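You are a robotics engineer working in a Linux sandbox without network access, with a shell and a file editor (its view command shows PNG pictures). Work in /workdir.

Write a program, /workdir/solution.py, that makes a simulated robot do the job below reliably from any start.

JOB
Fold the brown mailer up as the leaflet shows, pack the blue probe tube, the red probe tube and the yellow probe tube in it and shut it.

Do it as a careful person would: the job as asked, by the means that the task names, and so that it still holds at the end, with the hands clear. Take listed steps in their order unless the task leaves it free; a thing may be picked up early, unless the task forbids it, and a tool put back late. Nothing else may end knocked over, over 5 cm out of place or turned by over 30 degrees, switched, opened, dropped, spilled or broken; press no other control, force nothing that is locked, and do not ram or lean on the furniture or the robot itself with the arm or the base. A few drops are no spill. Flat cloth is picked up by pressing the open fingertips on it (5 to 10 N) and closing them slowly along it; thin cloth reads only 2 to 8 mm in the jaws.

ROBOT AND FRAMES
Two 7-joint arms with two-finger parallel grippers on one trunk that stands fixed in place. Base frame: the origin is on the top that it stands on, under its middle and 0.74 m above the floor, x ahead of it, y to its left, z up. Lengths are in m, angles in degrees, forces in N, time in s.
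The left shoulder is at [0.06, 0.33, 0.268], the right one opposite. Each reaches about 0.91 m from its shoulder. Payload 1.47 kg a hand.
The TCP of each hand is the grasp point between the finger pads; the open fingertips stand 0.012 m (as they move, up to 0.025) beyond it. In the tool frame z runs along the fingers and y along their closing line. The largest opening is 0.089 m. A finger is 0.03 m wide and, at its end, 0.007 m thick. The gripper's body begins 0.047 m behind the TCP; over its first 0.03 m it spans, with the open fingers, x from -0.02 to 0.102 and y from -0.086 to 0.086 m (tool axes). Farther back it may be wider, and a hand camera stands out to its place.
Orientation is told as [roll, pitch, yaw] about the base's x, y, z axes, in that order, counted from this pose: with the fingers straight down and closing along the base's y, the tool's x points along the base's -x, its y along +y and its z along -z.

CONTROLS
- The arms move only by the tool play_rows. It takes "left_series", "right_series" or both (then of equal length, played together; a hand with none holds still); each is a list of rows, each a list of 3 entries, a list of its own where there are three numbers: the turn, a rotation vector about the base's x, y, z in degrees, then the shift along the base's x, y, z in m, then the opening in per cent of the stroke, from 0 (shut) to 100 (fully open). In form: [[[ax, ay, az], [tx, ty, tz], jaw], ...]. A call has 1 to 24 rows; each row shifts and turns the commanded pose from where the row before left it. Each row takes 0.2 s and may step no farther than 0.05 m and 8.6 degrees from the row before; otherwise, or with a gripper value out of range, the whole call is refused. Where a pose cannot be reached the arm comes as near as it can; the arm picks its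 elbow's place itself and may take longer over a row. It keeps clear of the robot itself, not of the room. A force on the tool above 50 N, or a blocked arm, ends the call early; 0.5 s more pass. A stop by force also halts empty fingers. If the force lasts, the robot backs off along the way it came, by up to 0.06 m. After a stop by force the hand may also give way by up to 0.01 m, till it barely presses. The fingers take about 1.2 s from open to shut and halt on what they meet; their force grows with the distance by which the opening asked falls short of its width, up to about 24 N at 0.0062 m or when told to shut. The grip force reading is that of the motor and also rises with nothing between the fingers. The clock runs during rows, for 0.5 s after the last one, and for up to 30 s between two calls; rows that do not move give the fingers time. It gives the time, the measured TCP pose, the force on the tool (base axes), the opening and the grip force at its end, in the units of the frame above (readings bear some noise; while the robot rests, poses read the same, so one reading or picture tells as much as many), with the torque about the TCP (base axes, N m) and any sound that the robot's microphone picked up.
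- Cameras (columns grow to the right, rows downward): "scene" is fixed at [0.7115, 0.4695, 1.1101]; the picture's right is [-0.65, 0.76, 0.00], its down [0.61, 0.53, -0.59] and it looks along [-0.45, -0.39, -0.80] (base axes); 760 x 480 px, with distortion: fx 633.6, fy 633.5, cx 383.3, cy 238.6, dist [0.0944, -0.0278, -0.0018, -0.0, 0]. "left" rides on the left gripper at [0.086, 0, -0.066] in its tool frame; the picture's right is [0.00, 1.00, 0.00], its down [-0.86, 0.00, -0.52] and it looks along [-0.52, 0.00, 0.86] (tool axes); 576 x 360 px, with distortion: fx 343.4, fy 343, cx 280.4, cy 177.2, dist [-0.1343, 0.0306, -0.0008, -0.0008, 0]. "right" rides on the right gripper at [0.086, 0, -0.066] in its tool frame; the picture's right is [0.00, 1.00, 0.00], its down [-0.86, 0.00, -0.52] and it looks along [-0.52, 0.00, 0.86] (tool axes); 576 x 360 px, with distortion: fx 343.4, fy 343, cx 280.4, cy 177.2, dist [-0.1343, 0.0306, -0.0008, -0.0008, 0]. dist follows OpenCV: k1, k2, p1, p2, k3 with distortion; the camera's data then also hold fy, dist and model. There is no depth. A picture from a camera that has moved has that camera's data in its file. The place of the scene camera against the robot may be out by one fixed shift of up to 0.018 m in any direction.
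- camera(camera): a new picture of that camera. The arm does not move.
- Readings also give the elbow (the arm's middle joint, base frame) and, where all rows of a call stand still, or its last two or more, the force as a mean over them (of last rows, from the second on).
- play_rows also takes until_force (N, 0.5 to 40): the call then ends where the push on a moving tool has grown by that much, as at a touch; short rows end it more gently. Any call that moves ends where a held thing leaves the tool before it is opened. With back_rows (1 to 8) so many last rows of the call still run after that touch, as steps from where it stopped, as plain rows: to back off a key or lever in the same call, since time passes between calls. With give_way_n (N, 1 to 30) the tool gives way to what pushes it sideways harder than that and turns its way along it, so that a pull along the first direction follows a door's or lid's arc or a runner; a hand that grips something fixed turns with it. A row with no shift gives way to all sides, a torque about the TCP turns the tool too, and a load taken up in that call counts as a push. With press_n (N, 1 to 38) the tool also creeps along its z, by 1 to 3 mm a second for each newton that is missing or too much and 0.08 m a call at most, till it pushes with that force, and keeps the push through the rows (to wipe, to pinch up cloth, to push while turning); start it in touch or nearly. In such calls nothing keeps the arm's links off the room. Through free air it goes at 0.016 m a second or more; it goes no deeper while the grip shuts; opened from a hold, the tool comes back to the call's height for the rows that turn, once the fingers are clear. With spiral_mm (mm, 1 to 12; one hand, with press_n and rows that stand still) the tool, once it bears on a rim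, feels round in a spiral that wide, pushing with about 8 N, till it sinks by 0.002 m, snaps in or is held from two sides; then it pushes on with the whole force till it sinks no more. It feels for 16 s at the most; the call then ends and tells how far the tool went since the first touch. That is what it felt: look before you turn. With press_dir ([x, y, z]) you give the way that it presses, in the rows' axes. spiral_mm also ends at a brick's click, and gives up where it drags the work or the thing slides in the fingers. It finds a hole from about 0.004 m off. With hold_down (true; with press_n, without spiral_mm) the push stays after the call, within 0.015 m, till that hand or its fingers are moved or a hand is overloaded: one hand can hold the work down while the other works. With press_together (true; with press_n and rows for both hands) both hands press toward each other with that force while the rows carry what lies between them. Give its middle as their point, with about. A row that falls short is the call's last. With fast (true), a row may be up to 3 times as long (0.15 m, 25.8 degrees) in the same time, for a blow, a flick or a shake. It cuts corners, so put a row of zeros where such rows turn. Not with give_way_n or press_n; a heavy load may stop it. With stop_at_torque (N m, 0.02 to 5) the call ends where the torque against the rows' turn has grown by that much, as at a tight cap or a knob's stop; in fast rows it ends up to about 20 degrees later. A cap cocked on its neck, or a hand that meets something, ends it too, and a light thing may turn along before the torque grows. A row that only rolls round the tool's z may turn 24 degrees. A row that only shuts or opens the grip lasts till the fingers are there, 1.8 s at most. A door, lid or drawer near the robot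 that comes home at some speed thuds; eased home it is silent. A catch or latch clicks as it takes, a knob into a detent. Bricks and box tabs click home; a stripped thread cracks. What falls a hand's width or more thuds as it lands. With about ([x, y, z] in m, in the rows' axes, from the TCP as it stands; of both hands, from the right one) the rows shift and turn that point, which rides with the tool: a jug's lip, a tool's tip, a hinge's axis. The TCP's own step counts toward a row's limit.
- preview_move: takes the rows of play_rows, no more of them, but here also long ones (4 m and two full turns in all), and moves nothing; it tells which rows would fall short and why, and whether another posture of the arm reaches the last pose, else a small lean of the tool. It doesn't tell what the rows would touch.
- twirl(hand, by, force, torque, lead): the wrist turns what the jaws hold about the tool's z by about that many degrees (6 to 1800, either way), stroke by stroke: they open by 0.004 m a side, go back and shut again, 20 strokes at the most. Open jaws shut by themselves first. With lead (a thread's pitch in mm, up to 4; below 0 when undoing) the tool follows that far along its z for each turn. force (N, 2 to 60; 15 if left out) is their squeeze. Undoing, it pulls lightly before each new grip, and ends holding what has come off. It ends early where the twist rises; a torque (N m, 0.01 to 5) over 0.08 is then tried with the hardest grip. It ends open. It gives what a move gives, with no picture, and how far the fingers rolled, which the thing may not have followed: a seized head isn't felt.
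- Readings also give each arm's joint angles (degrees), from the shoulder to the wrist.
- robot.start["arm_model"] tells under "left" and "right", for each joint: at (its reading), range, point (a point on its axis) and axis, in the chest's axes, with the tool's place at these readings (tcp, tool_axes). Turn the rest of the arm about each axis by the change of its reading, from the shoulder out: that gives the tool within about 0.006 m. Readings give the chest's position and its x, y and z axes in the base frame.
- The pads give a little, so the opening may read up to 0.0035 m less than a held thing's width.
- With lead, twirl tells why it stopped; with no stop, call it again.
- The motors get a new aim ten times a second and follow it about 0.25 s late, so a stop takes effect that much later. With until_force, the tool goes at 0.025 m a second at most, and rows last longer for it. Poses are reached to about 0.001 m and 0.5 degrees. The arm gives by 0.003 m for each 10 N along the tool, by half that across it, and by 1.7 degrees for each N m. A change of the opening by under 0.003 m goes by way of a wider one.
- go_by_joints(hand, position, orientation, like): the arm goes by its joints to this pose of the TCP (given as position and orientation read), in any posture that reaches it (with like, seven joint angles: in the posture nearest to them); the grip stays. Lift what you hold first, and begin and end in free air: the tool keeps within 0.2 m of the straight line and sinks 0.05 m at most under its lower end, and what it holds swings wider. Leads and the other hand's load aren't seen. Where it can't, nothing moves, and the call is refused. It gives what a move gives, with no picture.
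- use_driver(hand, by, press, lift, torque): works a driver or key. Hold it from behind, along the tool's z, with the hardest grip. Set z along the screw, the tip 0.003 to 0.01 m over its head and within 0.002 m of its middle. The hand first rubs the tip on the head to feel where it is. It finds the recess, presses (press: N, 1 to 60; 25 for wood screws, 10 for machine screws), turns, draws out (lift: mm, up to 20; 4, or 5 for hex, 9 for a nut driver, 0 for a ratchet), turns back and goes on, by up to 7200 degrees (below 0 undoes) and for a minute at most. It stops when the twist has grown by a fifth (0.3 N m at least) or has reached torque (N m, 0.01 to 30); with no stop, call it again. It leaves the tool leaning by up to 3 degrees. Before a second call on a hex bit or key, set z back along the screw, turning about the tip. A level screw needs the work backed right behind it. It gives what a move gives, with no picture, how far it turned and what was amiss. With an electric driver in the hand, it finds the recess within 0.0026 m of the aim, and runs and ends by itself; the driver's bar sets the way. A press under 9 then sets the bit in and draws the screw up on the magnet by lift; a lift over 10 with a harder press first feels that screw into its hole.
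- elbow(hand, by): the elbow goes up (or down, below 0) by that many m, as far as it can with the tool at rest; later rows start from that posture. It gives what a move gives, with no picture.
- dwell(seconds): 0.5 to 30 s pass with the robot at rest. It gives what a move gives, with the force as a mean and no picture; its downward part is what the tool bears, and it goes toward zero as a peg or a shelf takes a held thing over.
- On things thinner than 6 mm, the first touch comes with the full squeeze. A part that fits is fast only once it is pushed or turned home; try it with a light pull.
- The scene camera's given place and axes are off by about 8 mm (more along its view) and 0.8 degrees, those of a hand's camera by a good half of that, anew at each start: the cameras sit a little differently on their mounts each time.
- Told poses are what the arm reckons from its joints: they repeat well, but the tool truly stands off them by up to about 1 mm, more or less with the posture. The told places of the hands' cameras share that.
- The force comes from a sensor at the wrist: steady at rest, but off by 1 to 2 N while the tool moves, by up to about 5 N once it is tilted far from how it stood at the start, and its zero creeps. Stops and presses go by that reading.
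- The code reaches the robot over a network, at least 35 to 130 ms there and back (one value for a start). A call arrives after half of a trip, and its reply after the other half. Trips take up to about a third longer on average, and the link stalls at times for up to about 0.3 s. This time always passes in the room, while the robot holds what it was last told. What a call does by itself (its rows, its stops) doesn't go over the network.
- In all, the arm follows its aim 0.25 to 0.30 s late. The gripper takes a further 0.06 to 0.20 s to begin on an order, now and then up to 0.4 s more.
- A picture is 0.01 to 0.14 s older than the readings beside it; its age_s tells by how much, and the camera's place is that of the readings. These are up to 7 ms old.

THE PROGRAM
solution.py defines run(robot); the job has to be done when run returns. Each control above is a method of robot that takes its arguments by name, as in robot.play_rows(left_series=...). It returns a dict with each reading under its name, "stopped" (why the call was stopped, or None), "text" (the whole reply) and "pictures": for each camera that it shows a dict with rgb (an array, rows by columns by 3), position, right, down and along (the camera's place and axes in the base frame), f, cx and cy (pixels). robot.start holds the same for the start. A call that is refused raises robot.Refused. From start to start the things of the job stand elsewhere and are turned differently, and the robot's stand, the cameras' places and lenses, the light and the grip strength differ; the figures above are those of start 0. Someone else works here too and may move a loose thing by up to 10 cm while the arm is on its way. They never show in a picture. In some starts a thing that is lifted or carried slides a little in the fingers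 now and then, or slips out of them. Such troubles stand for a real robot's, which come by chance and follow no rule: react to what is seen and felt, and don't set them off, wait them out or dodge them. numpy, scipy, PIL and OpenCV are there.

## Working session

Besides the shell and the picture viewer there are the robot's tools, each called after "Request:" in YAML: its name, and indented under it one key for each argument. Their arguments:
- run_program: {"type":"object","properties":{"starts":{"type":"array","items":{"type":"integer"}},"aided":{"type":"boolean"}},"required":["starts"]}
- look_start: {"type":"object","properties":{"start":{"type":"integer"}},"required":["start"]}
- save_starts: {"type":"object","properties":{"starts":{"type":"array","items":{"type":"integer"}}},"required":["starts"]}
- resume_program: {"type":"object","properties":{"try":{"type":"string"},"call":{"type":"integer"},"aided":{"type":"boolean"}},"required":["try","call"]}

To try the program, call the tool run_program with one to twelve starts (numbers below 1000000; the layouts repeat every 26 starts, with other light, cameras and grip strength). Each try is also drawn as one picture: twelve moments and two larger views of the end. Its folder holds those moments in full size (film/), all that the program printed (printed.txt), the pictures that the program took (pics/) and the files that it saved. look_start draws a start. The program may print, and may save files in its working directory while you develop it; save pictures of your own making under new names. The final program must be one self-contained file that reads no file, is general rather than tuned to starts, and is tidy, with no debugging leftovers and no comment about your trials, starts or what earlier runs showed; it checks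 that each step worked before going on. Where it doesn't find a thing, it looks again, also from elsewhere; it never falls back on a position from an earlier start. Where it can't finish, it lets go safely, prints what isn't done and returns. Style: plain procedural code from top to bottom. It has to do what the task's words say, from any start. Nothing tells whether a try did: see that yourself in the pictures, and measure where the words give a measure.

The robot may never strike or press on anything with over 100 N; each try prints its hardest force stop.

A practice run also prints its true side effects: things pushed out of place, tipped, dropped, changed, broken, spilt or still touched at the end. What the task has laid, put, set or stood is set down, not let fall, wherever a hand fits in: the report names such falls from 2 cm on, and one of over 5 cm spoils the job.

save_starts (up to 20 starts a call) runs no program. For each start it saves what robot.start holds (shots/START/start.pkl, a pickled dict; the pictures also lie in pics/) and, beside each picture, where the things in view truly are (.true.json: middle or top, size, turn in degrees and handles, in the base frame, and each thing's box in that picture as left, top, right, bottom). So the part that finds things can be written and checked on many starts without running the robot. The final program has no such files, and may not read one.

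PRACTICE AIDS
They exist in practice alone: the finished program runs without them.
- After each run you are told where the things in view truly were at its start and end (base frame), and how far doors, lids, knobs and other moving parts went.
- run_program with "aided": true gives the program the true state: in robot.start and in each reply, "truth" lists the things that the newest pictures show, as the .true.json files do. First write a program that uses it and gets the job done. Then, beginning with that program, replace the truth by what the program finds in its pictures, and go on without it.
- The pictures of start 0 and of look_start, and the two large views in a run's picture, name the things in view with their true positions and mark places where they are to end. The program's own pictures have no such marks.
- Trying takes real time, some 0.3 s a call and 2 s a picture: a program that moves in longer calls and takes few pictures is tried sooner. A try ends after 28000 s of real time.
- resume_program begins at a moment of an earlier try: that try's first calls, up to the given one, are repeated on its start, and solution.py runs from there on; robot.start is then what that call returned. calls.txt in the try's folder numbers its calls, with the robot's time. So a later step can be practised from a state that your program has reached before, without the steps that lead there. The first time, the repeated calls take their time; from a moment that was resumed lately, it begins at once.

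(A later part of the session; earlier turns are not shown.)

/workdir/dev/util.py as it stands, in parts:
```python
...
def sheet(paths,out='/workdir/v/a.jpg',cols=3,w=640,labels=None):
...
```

Request:
run_program:
  starts: [2,11,17,21,15,10]
  aided: true

```text
start 2: the program ran to its end; ended at 27 s after 16 calls; force stops 0; side effects: none; picture: runs/040_start2/film.png
truly, at the start (base frame, m): brown mailer middle [0.23, 0.277, 0.002], turned 74.0 degrees; blue probe tube middle [0.26, -0.003, 0.009], turned -171.0 degrees; brown mailer inside top [0.226, 0.278, 0.003], turned 74.0 degrees; red probe tube middle [0.14, -0.073, 0.009], turned -173.0 degrees; yellow probe tube middle [0.234, -0.202, 0.009], turned 156.0 degrees; brown mailer right front ear middle [0.342, 0.387, 0.002], turned to -0.0 degrees (shut 90.0, open 0.0); brown mailer right inner wall middle [0.29, 0.482, 0.002], turned to 0.0 degrees (shut 90.0, open 0.0); brown mailer right outer wall middle [0.272, 0.42, 0.002], turned to -0.0 degrees (shut 90.0, open 0.0); brown mailer front wall middle [0.305, 0.255, 0.002], turned to 0.0 degrees (shut 90.0, open 0.0); brown mailer left front ear middle [0.265, 0.124, 0.002], turned to -0.0 degrees (shut 90.0, open 0.0); brown mailer back wall middle [0.154, 0.299, 0.002], turned to -0.0 degrees (shut 90.0, open 0.0)
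truly, at the end (base frame, m): brown mailer middle [0.23, 0.277, 0.002], turned 74.0 degrees; blue probe tube middle [0.26, -0.003, 0.009], turned -171.0 degrees; brown mailer inside top [0.226, 0.278, 0.003], turned 74.0 degrees; red probe tube middle [0.14, -0.073, 0.009], turned -173.0 degrees; yellow probe tube middle [0.234, -0.202, 0.009], turned 156.0 degrees; brown mailer left front ear middle [0.265, 0.124, 0.002], turned to -0.0 degrees (shut 90.0, open 0.0); brown mailer left outer wall middle [0.188, 0.134, 0.002], turned to -0.0 degrees (shut 90.0, open 0.0); brown mailer left wall top middle [0.178, 0.103, 0.002], turned to -0.0 degrees (shut 90.0, open 0.0); brown mailer front wall middle [0.305, 0.255, 0.002], turned to 0.0 degrees (shut 90.0, open 0.0); brown mailer left inner wall middle [0.169, 0.072, 0.002], turned to 0.0 degrees (shut 90.0, open 0.0); brown mailer left back ear middle [0.117, 0.167, 0.002], turned to 0.0 degrees (shut 90.0, open 0.0); brown mailer right front ear middle [0.342, 0.387, 0.002], turned to -0.0 degrees (shut 90.0, open 0.0); brown mailer back wall middle [0.154, 0.299, 0.002], turned to -0.0 degrees (shut 90.0, open 0.0); brown mailer left lid wing middle [0.044, 0.197, 0.002], turned to 0.0 degrees (shut 90.0, open 0.0); brown mailer right outer wall middle [0.272, 0.42, 0.002], turned to -0.0 degrees (shut 90.0, open 0.0); brown mailer right wall top middle [0.281, 0.452, 0.002], turned to -0.0 degrees (shut 90.0, open 0.0)
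truly, parts that move: brown mailer right front ear turns from 90 (shut) to 0 (open) degrees: -0 at the start, -0 to -0 on the way, -0 at the end; brown mailer right inner wall turns from 90 (shut) to 0 (open) degrees: 0 at the start, 0 to 0 on the way, 0 at the end; brown mailer right outer wall turns from 90 (shut) to 0 (open) degrees: -0 at the start, -0 to -0 on the way, -0 at the end; brown mailer front wall turns from 90 (shut) to 0 (open) degrees: 0 at the start, 0 to 0 on the way, 0 at the end; brown mailer left front ear turns from 90 (shut) to 0 (open) degrees: -0 at the start, -0 to -0 on the way, -0 at the end; brown mailer back wall turns from 90 (shut) to 0 (open) degrees: -0 at the start, -0 to -0 on the way, -0 at the end; brown mailer left inner wall turns from 90 (shut) to 0 (open) degrees: 0 at the start, 0 to 0 on the way, 0 at the end; brown mailer left outer wall turns from 90 (shut) to 0 (open) degrees: -0 at the start, -0 to -0 on the way, -0 at the end
{'stopped': None, 'text': "right hand would fall short: row 1 (row 1: the arm would meet the robot's body; short by 0.069 m and 0.0 degrees; another posture of the arm reaches the last pose)", 'right hand would fall short': "row 1 (row 1: the arm would meet the robot's body; short by 0.069 m and 0.0 degrees; another posture of the arm reaches the last pose)", 'pictures': {}}

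start 11: the program ran to its end; ended at 29 s after 16 calls; force stops 0; side effects: none; picture: runs/040_start11/film.png
truly, at the start (base frame, m): brown mailer middle [0.188, 0.224, 0.002], turned 100.0 degrees; blue probe tube middle [0.164, -0.038, 0.009], turned 166.0 degrees; brown mailer inside top [0.184, 0.223, 0.003], turned 100.0 degrees; red probe tube middle [0.144, -0.133, 0.009], turned 169.0 degrees; yellow probe tube middle [0.135, -0.239, 0.009], turned 169.0 degrees; brown mailer right front ear middle [0.24, 0.372, 0.002], turned to -0.0 degrees (shut 90.0, open 0.0); brown mailer front wall middle [0.265, 0.237, 0.002], turned to 0.0 degrees (shut 90.0, open 0.0); brown mailer right outer wall middle [0.162, 0.37, 0.002], turned to -0.0 degrees (shut 90.0, open 0.0); brown mailer right wall top middle [0.157, 0.403, 0.002], turned to -0.0 degrees (shut 90.0, open 0.0); brown mailer right inner wall middle [0.151, 0.434, 0.002], turned to 0.0 degrees (shut 90.0, open 0.0); brown mailer left front ear middle [0.287, 0.102, 0.002], turned to -0.0 degrees (shut 90.0, open 0.0); brown mailer left inner wall middle [0.224, 0.013, 0.002], turned to 0.0 degrees (shut 90.0, open 0.0); brown mailer left wall top middle [0.219, 0.044, 0.002], turned to -0.0 degrees (shut 90.0, open 0.0)
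truly, at the end (base frame, m): brown mailer middle [0.188, 0.224, 0.002], turned 100.0 degrees; blue probe tube middle [0.164, -0.038, 0.009], turned 166.0 degrees; brown mailer inside top [0.184, 0.223, 0.003], turned 100.0 degrees; red probe tube middle [0.144, -0.133, 0.009], turned 169.0 degrees; yellow probe tube middle [0.135, -0.239, 0.009], turned 169.0 degrees; brown mailer left front ear middle [0.287, 0.102, 0.002], turned to -0.0 degrees (shut 90.0, open 0.0); brown mailer left outer wall middle [0.213, 0.077, 0.002], turned to -0.0 degrees (shut 90.0, open 0.0); brown mailer left wall top middle [0.219, 0.044, 0.002], turned to -0.0 degrees (shut 90.0, open 0.0); brown mailer left inner wall middle [0.224, 0.013, 0.002], turned to 0.0 degrees (shut 90.0, open 0.0); brown mailer front wall middle [0.265, 0.237, 0.002], turned to 0.0 degrees (shut 90.0, open 0.0); brown mailer left back ear middle [0.135, 0.075, 0.002], turned to 0.0 degrees (shut 90.0, open 0.0); brown mailer back wall middle [0.11, 0.21, 0.002], turned to -0.0 degrees (shut 90.0, open 0.0); brown mailer left lid wing middle [0.057, 0.07, 0.002], turned to 0.0 degrees (shut 90.0, open 0.0); brown mailer right front ear middle [0.24, 0.372, 0.002], turned to -0.0 degrees (shut 90.0, open 0.0); brown mailer lid middle [0.034, 0.197, 0.002], turned to -0.0 degrees (shut 90.0, open 0.0); brown mailer right outer wall middle [0.162, 0.37, 0.002], turned to -0.0 degrees (shut 90.0, open 0.0)
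truly, parts that move: brown mailer right front ear turns from 90 (shut) to 0 (open) degrees: -0 at the start, -0 to -0 on the way, -0 at the end; brown mailer front wall turns from 90 (shut) to 0 (open) degrees: 0 at the start, 0 to 0 on the way, 0 at the end; brown mailer right outer wall turns from 90 (shut) to 0 (open) degrees: -0 at the start, -0 to -0 on the way, -0 at the end; brown mailer right wall top turns from 90 (shut) to 0 (open) degrees: -0 at the start, -0 to -0 on the way, -0 at the end; brown mailer right inner wall turns from 90 (shut) to 0 (open) degrees: 0 at the start, 0 to 0 on the way, 0 at the end; brown mailer left front ear turns from 90 (shut) to 0 (open) degrees: -0 at the start, -0 to -0 on the way, -0 at the end; brown mailer left inner wall turns from 90 (shut) to 0 (open) degrees: 0 at the start, 0 to 0 on the way, 0 at the end; brown mailer left wall top turns from 90 (shut) to 0 (open) degrees: -0 at the start, -0 to -0 on the way, -0 at the end
{'stopped': None, 'text': 'right hand would fall short: row 1 (row 1: joint 4 at its end (1 is at the shoulder); short by 0.067 m and 0.0 degrees; another posture of the arm reaches the last pose)', 'right hand would fall short': 'row 1 (row 1: joint 4 at its end (1 is at the shoulder); short by 0.067 m and 0.0 degrees; another posture of the arm reaches the last pose)', 'pictures': {}}

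start 17: the program ran to its end; ended at 28 s after 16 calls; force stops 0; side effects: none; picture: runs/040_start17/film.png
truly, at the start (base frame, m): brown mailer middle [0.192, 0.214, 0.002], turned 78.0 degrees; blue probe tube middle [0.037, -0.095, 0.009], turned 177.0 degrees; brown mailer inside top [0.188, 0.215, 0.003], turned 78.0 degrees; red probe tube middle [0.095, -0.153, 0.009], turned 177.0 degrees; yellow probe tube middle [0.133, -0.226, 0.009], turned 171.0 degrees; brown mailer right front ear middle [0.296, 0.331, 0.002], turned to -0.0 degrees (shut 90.0, open 0.0); brown mailer front wall middle [0.268, 0.197, 0.002], turned to 0.0 degrees (shut 90.0, open 0.0); brown mailer right outer wall middle [0.224, 0.359, 0.002], turned to -0.0 degrees (shut 90.0, open 0.0); brown mailer right wall top middle [0.231, 0.391, 0.002], turned to -0.0 degrees (shut 90.0, open 0.0); brown mailer right inner wall middle [0.238, 0.423, 0.002], turned to 0.0 degrees (shut 90.0, open 0.0); brown mailer right back ear middle [0.146, 0.364, 0.002], turned to 0.0 degrees (shut 90.0, open 0.0); brown mailer left front ear middle [0.238, 0.063, 0.002], turned to -0.0 degrees (shut 90.0, open 0.0); brown mailer back wall middle [0.115, 0.231, 0.002], turned to -0.0 degrees (shut 90.0, open 0.0); brown mailer left outer wall middle [0.16, 0.068, 0.002], turned to -0.0 degrees (shut 90.0, open 0.0)
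truly, at the end (base frame, m): brown mailer middle [0.192, 0.214, 0.002], turned 78.0 degrees; blue probe tube middle [0.037, -0.095, 0.009], turned 177.0 degrees; brown mailer inside top [0.188, 0.215, 0.003], turned 78.0 degrees; red probe tube middle [0.095, -0.153, 0.009], turned 177.0 degrees; yellow probe tube middle [0.133, -0.226, 0.009], turned 171.0 degrees; brown mailer left front ear middle [0.238, 0.063, 0.002], turned to -0.0 degrees (shut 90.0, open 0.0); brown mailer front wall middle [0.268, 0.197, 0.002], turned to 0.0 degrees (shut 90.0, open 0.0); brown mailer left outer wall middle [0.16, 0.068, 0.002], turned to -0.0 degrees (shut 90.0, open 0.0); brown mailer left wall top middle [0.153, 0.036, 0.002], turned to -0.0 degrees (shut 90.0, open 0.0); brown mailer left inner wall middle [0.146, 0.005, 0.002], turned to 0.0 degrees (shut 90.0, open 0.0); brown mailer right front ear middle [0.296, 0.331, 0.002], turned to -0.0 degrees (shut 90.0, open 0.0); brown mailer left back ear middle [0.087, 0.096, 0.002], turned to 0.0 degrees (shut 90.0, open 0.0); brown mailer back wall middle [0.115, 0.231, 0.002], turned to -0.0 degrees (shut 90.0, open 0.0); brown mailer right outer wall middle [0.224, 0.359, 0.002], turned to -0.0 degrees (shut 90.0, open 0.0); brown mailer right wall top middle [0.231, 0.391, 0.002], turned to -0.0 degrees (shut 90.0, open 0.0); brown mailer left lid wing middle [0.013, 0.121, 0.002], turned to 0.0 degrees (shut 90.0, open 0.0)
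truly, parts that move: brown mailer right front ear turns from 90 (shut) to 0 (open) degrees: -0 at the start, -0 to -0 on the way, -0 at the end; brown mailer front wall turns from 90 (shut) to 0 (open) degrees: 0 at the start, 0 to 0 on the way, 0 at the end; brown mailer right outer wall turns from 90 (shut) to 0 (open) degrees: -0 at the start, -0 to -0 on the way, -0 at the end; brown mailer right wall top turns from 90 (shut) to 0 (open) degrees: -0 at the start, -0 to -0 on the way, -0 at the end; brown mailer right inner wall turns from 90 (shut) to 0 (open) degrees: 0 at the start, 0 to 0 on the way, 0 at the end; brown mailer right back ear turns from 90 (shut) to 0 (open) degrees: 0 at the start, 0 to 0 on the way, 0 at the end; brown mailer left front ear turns from 90 (shut) to 0 (open) degrees: -0 at the start, -0 to -0 on the way, -0 at the end; brown mailer back wall turns from 90 (shut) to 0 (open) degrees: -0 at the start, -0 to -0 on the way, -0 at the end
{'stopped': None, 'text': "right hand would fall short: row 1 (row 1: the arm would meet the robot's body; short by 0.07 m and 0.0 degrees; another posture of the arm reaches the last pose)", 'right hand would fall short': "row 1 (row 1: the arm would meet the robot's body; short by 0.07 m and 0.0 degrees; another posture of the arm reaches the last pose)", 'pictures': {}}

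start 21: the program ran to its end; ended at 28 s after 16 calls; force stops 0; side effects: none; picture: runs/040_start21/film.png
truly, at the start (base frame, m): brown mailer middle [0.2, 0.184, 0.002], turned 74.0 degrees; blue probe tube middle [0.13, -0.103, 0.009], turned -176.0 degrees; brown mailer inside top [0.196, 0.185, 0.003], turned 74.0 degrees; red probe tube middle [0.035, -0.153, 0.009], turned -179.0 degrees; yellow probe tube middle [0.046, -0.198, 0.009], turned -180.0 degrees; brown mailer right front ear middle [0.312, 0.294, 0.002], turned to -0.0 degrees (shut 90.0, open 0.0); brown mailer right inner wall middle [0.259, 0.389, 0.002], turned to 0.0 degrees (shut 90.0, open 0.0); brown mailer right wall top middle [0.25, 0.358, 0.002], turned to 0.0 degrees (shut 90.0, open 0.0); brown mailer right outer wall middle [0.241, 0.327, 0.002], turned to -0.0 degrees (shut 90.0, open 0.0); brown mailer left front ear middle [0.236, 0.03, 0.002], turned to -0.0 degrees (shut 90.0, open 0.0); brown mailer front wall middle [0.275, 0.162, 0.002], turned to 0.0 degrees (shut 90.0, open 0.0); brown mailer left inner wall middle [0.141, -0.022, 0.002], turned to 0.0 degrees (shut 90.0, open 0.0); brown mailer left wall top middle [0.15, 0.009, 0.002], turned to -0.0 degrees (shut 90.0, open 0.0); brown mailer left outer wall middle [0.159, 0.04, 0.002], turned to -0.0 degrees (shut 90.0, open 0.0); brown mailer right back ear middle [0.164, 0.337, 0.002], turned to 0.0 degrees (shut 90.0, open 0.0)
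truly, at the end (base frame, m): brown mailer middle [0.2, 0.184, 0.002], turned 74.0 degrees; blue probe tube middle [0.13, -0.103, 0.009], turned -176.0 degrees; brown mailer inside top [0.196, 0.185, 0.003], turned 74.0 degrees; red probe tube middle [0.035, -0.153, 0.009], turned -179.0 degrees; yellow probe tube middle [0.046, -0.198, 0.009], turned -180.0 degrees; brown mailer front wall middle [0.275, 0.162, 0.002], turned to 0.0 degrees (shut 90.0, open 0.0); brown mailer left front ear middle [0.236, 0.03, 0.002], turned to -0.0 degrees (shut 90.0, open 0.0); brown mailer left outer wall middle [0.159, 0.04, 0.002], turned to -0.0 degrees (shut 90.0, open 0.0); brown mailer right front ear middle [0.312, 0.294, 0.002], turned to -0.0 degrees (shut 90.0, open 0.0); brown mailer left wall top middle [0.15, 0.009, 0.002], turned to -0.0 degrees (shut 90.0, open 0.0); brown mailer left inner wall middle [0.141, -0.022, 0.002], turned to 0.0 degrees (shut 90.0, open 0.0); brown mailer back wall middle [0.124, 0.205, 0.002], turned to -0.0 degrees (shut 90.0, open 0.0); brown mailer right outer wall middle [0.241, 0.327, 0.002], turned to -0.0 degrees (shut 90.0, open 0.0); brown mailer left back ear middle [0.088, 0.073, 0.002], turned to 0.0 degrees (shut 90.0, open 0.0); brown mailer right wall top middle [0.25, 0.358, 0.002], turned to 0.0 degrees (shut 90.0, open 0.0); brown mailer right back ear middle [0.164, 0.337, 0.002], turned to 0.0 degrees (shut 90.0, open 0.0)
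truly, parts that move: brown mailer right front ear turns from 90 (shut) to 0 (open) degrees: -0 at the start, -0 to -0 on the way, -0 at the end; brown mailer right inner wall turns from 90 (shut) to 0 (open) degrees: 0 at the start, 0 to 0 on the way, 0 at the end; brown mailer right wall top turns from 90 (shut) to 0 (open) degrees: 0 at the start, 0 to 0 on the way, 0 at the end; brown mailer right outer wall turns from 90 (shut) to 0 (open) degrees: -0 at the start, -0 to -0 on the way, -0 at the end; brown mailer left front ear turns from 90 (shut) to 0 (open) degrees: -0 at the start, -0 to -0 on the way, -0 at the end; brown mailer front wall turns from 90 (shut) to 0 (open) degrees: 0 at the start, 0 to 0 on the way, 0 at the end; brown mailer left inner wall turns from 90 (shut) to 0 (open) degrees: 0 at the start, 0 to 0 on the way, 0 at the end; brown mailer left wall top turns from 90 (shut) to 0 (open) degrees: -0 at the start, -0 to -0 on the way, -0 at the end
{'stopped': None, 'text': "right hand would fall short: row 1 (row 1: the arm would meet the robot's body; short by 0.07 m and 0.0 degrees; another posture of the arm reaches the last pose)", 'right hand would fall short': "row 1 (row 1: the arm would meet the robot's body; short by 0.07 m and 0.0 degrees; another posture of the arm reaches the last pose)", 'pictures': {}}

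start 15: the program ran to its end; ended at 28 s after 16 calls; force stops 0; side effects: none; picture: runs/040_start15/film.png
truly, at the start (base frame, m): brown mailer middle [0.219, 0.167, 0.002], turned 57.0 degrees; blue probe tube middle [0.234, -0.066, 0.009], turned -147.0 degrees; brown mailer inside top [0.216, 0.169, 0.003], turned 57.0 degrees; red probe tube middle [0.175, -0.166, 0.009], turned -179.0 degrees; yellow probe tube middle [0.206, -0.229, 0.009], turned -174.0 degrees; brown mailer right front ear middle [0.358, 0.239, 0.002], turned to -0.0 degrees (shut 90.0, open 0.0); brown mailer front wall middle [0.284, 0.124, 0.002], turned to 0.0 degrees (shut 90.0, open 0.0); brown mailer right outer wall middle [0.3, 0.291, 0.002], turned to -0.0 degrees (shut 90.0, open 0.0); brown mailer right wall top middle [0.318, 0.319, 0.002], turned to -0.0 degrees (shut 90.0, open 0.0); brown mailer right inner wall middle [0.336, 0.346, 0.002], turned to 0.0 degrees (shut 90.0, open 0.0); brown mailer right back ear middle [0.229, 0.324, 0.002], turned to 0.0 degrees (shut 90.0, open 0.0); brown mailer left front ear middle [0.208, 0.01, 0.002], turned to -0.0 degrees (shut 90.0, open 0.0); brown mailer back wall middle [0.153, 0.21, 0.002], turned to -0.0 degrees (shut 90.0, open 0.0); brown mailer left outer wall middle [0.137, 0.042, 0.002], turned to -0.0 degrees (shut 90.0, open 0.0); brown mailer right lid wing middle [0.16, 0.36, 0.002], turned to 0.0 degrees (shut 90.0, open 0.0); brown mailer left wall top middle [0.119, 0.014, 0.002], turned to -0.0 degrees (shut 90.0, open 0.0)
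truly, at the end (base frame, m): brown mailer middle [0.219, 0.167, 0.002], turned 57.0 degrees; blue probe tube middle [0.234, -0.066, 0.009], turned -147.0 degrees; brown mailer inside top [0.216, 0.169, 0.003], turned 57.0 degrees; red probe tube middle [0.175, -0.166, 0.009], turned -179.0 degrees; yellow probe tube middle [0.206, -0.229, 0.009], turned -174.0 degrees; brown mailer front wall middle [0.284, 0.124, 0.002], turned to 0.0 degrees (shut 90.0, open 0.0); brown mailer right front ear middle [0.358, 0.239, 0.002], turned to -0.0 degrees (shut 90.0, open 0.0); brown mailer left front ear middle [0.208, 0.01, 0.002], turned to -0.0 degrees (shut 90.0, open 0.0); brown mailer right outer wall middle [0.3, 0.291, 0.002], turned to -0.0 degrees (shut 90.0, open 0.0); brown mailer left outer wall middle [0.137, 0.042, 0.002], turned to -0.0 degrees (shut 90.0, open 0.0); brown mailer back wall middle [0.153, 0.21, 0.002], turned to -0.0 degrees (shut 90.0, open 0.0); brown mailer right wall top middle [0.318, 0.319, 0.002], turned to -0.0 degrees (shut 90.0, open 0.0); brown mailer left wall top middle [0.119, 0.014, 0.002], turned to -0.0 degrees (shut 90.0, open 0.0); brown mailer right inner wall middle [0.336, 0.346, 0.002], turned to 0.0 degrees (shut 90.0, open 0.0); brown mailer right back ear middle [0.229, 0.324, 0.002], turned to 0.0 degrees (shut 90.0, open 0.0); brown mailer left back ear middle [0.079, 0.094, 0.002], turned to 0.0 degrees (shut 90.0, open 0.0)
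truly, parts that move: brown mailer right front ear turns from 90 (shut) to 0 (open) degrees: -0 at the start, -0 to -0 on the way, -0 at the end; brown mailer front wall turns from 90 (shut) to 0 (open) degrees: 0 at the start, 0 to 0 on the way, 0 at the end; brown mailer right outer wall turns from 90 (shut) to 0 (open) degrees: -0 at the start, -0 to -0 on the way, -0 at the end; brown mailer right wall top turns from 90 (shut) to 0 (open) degrees: -0 at the start, -0 to -0 on the way, -0 at the end; brown mailer right inner wall turns from 90 (shut) to 0 (open) degrees: 0 at the start, 0 to 0 on the way, 0 at the end; brown mailer right back ear turns from 90 (shut) to 0 (open) degrees: 0 at the start, 0 to 0 on the way, 0 at the end; brown mailer left front ear turns from 90 (shut) to 0 (open) degrees: -0 at the start, -0 to -0 on the way, -0 at the end; brown mailer back wall turns from 90 (shut) to 0 (open) degrees: -0 at the start, -0 to -0 on the way, -0 at the end
{'stopped': None, 'text': 'right hand would fall short: row 1 (row 1: joint 4 at its end (1 is at the shoulder); short by 0.062 m and 0.0 degrees; another posture of the arm reaches the last pose)', 'right hand would fall short': 'row 1 (row 1: joint 4 at its end (1 is at the shoulder); short by 0.062 m and 0.0 degrees; another posture of the arm reaches the last pose)', 'pictures': {}}

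start 10: the program ran to its end; ended at 28 s after 16 calls; force stops 0; side effects: none; picture: runs/040_start10/film.png
truly, at the start (base frame, m): brown mailer middle [0.279, 0.094, 0.002], turned 88.0 degrees; blue probe tube middle [0.107, -0.112, 0.009], turned 170.0 degrees; brown mailer inside top [0.275, 0.094, 0.003], turned 88.0 degrees; red probe tube middle [0.091, -0.179, 0.009], turned 173.0 degrees; yellow probe tube middle [0.199, -0.264, 0.009], turned -179.0 degrees; brown mailer front wall middle [0.358, 0.091, 0.002], turned to -0.0 degrees (shut 90.0, open 0.0); brown mailer left front ear middle [0.352, -0.046, 0.002], turned to -0.0 degrees (shut 90.0, open 0.0); brown mailer left outer wall middle [0.274, -0.055, 0.002], turned to -0.0 degrees (shut 90.0, open 0.0); brown mailer right front ear middle [0.361, 0.229, 0.002], turned to -0.0 degrees (shut 90.0, open 0.0); brown mailer left wall top middle [0.273, -0.088, 0.002], turned to 0.0 degrees (shut 90.0, open 0.0); brown mailer left inner wall middle [0.272, -0.12, 0.002], turned to 0.0 degrees (shut 90.0, open 0.0); brown mailer back wall middle [0.201, 0.097, 0.002], turned to -0.0 degrees (shut 90.0, open 0.0); brown mailer left back ear middle [0.198, -0.041, 0.002], turned to 0.0 degrees (shut 90.0, open 0.0); brown mailer right outer wall middle [0.284, 0.243, 0.002], turned to -0.0 degrees (shut 90.0, open 0.0); brown mailer right wall top middle [0.285, 0.276, 0.002], turned to 0.0 degrees (shut 90.0, open 0.0); brown mailer right back ear middle [0.207, 0.234, 0.002], turned to 0.0 degrees (shut 90.0, open 0.0)
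truly, at the end (base frame, m): brown mailer middle [0.279, 0.094, 0.002], turned 88.0 degrees; blue probe tube middle [0.107, -0.112, 0.009], turned 170.0 degrees; brown mailer inside top [0.275, 0.094, 0.003], turned 88.0 degrees; red probe tube middle [0.091, -0.179, 0.009], turned 173.0 degrees; yellow probe tube middle [0.199, -0.264, 0.009], turned -179.0 degrees; brown mailer front wall middle [0.358, 0.091, 0.002], turned to -0.0 degrees (shut 90.0, open 0.0); brown mailer back wall middle [0.201, 0.097, 0.002], turned to -0.0 degrees (shut 90.0, open 0.0); brown mailer right front ear middle [0.361, 0.229, 0.002], turned to -0.0 degrees (shut 90.0, open 0.0); brown mailer left front ear middle [0.352, -0.046, 0.002], turned to -0.0 degrees (shut 90.0, open 0.0); brown mailer right outer wall middle [0.284, 0.243, 0.002], turned to -0.0 degrees (shut 90.0, open 0.0); brown mailer left outer wall middle [0.274, -0.055, 0.002], turned to -0.0 degrees (shut 90.0, open 0.0); brown mailer right wall top middle [0.285, 0.276, 0.002], turned to 0.0 degrees (shut 90.0, open 0.0); brown mailer right back ear middle [0.207, 0.234, 0.002], turned to 0.0 degrees (shut 90.0, open 0.0); brown mailer left back ear middle [0.198, -0.041, 0.002], turned to 0.0 degrees (shut 90.0, open 0.0); brown mailer left wall top middle [0.273, -0.088, 0.002], turned to 0.0 degrees (shut 90.0, open 0.0); brown mailer lid middle [0.124, 0.099, 0.002], turned to -0.0 degrees (shut 90.0, open 0.0)
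truly, parts that move: brown mailer front wall turns from 90 (shut) to 0 (open) degrees: -0 at the start, -0 to -0 on the way, -0 at the end; brown mailer left front ear turns from 90 (shut) to 0 (open) degrees: -0 at the start, -0 to -0 on the way, -0 at the end; brown mailer left outer wall turns from 90 (shut) to 0 (open) degrees: -0 at the start, -0 to -0 on the way, -0 at the end; brown mailer right front ear turns from 90 (shut) to 0 (open) degrees: -0 at the start, -0 to -0 on the way, -0 at the end; brown mailer left wall top turns from 90 (shut) to 0 (open) degrees: 0 at the start, 0 to 0 on the way, 0 at the end; brown mailer left inner wall turns from 90 (shut) to 0 (open) degrees: 0 at the start, 0 to 0 on the way, 0 at the end; brown mailer back wall turns from 90 (shut) to 0 (open) degrees: -0 at the start, -0 to -0 on the way, -0 at the end; brown mailer left back ear turns from 90 (shut) to 0 (open) degrees: 0 at the start, 0 to 0 on the way, 0 at the end
{'stopped': None, 'text': "right hand would fall short: row 1 (row 1: the arm would meet the robot's body; short by 0.069 m and 0.0 degrees; another posture of the arm reaches the last pose)", 'right hand would fall short': "row 1 (row 1: the arm would meet the robot's body; short by 0.069 m and 0.0 degrees; another posture of the arm reaches the last pose)", 'pictures': {}}
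```

```bash
cd /workdir/dev; ls ../runs/040_start2/pics | grep png; python3 -c "
from util import *
f=sorted(glob.glob('../runs/040_start2/pics/*.png'))[3:]+sorted(glob.glob('../runs/040_start21/pics/*.png'))[3:8]
sheet(f,cols=3,w=576,labels=[x[8:] for x in f])"
```

```text
000_left.png
000_right.png
000_scene.png
002_right.png
005_left.png
007_left.png
010_left.png
013_right.png
016_right.png
018_right.png
```

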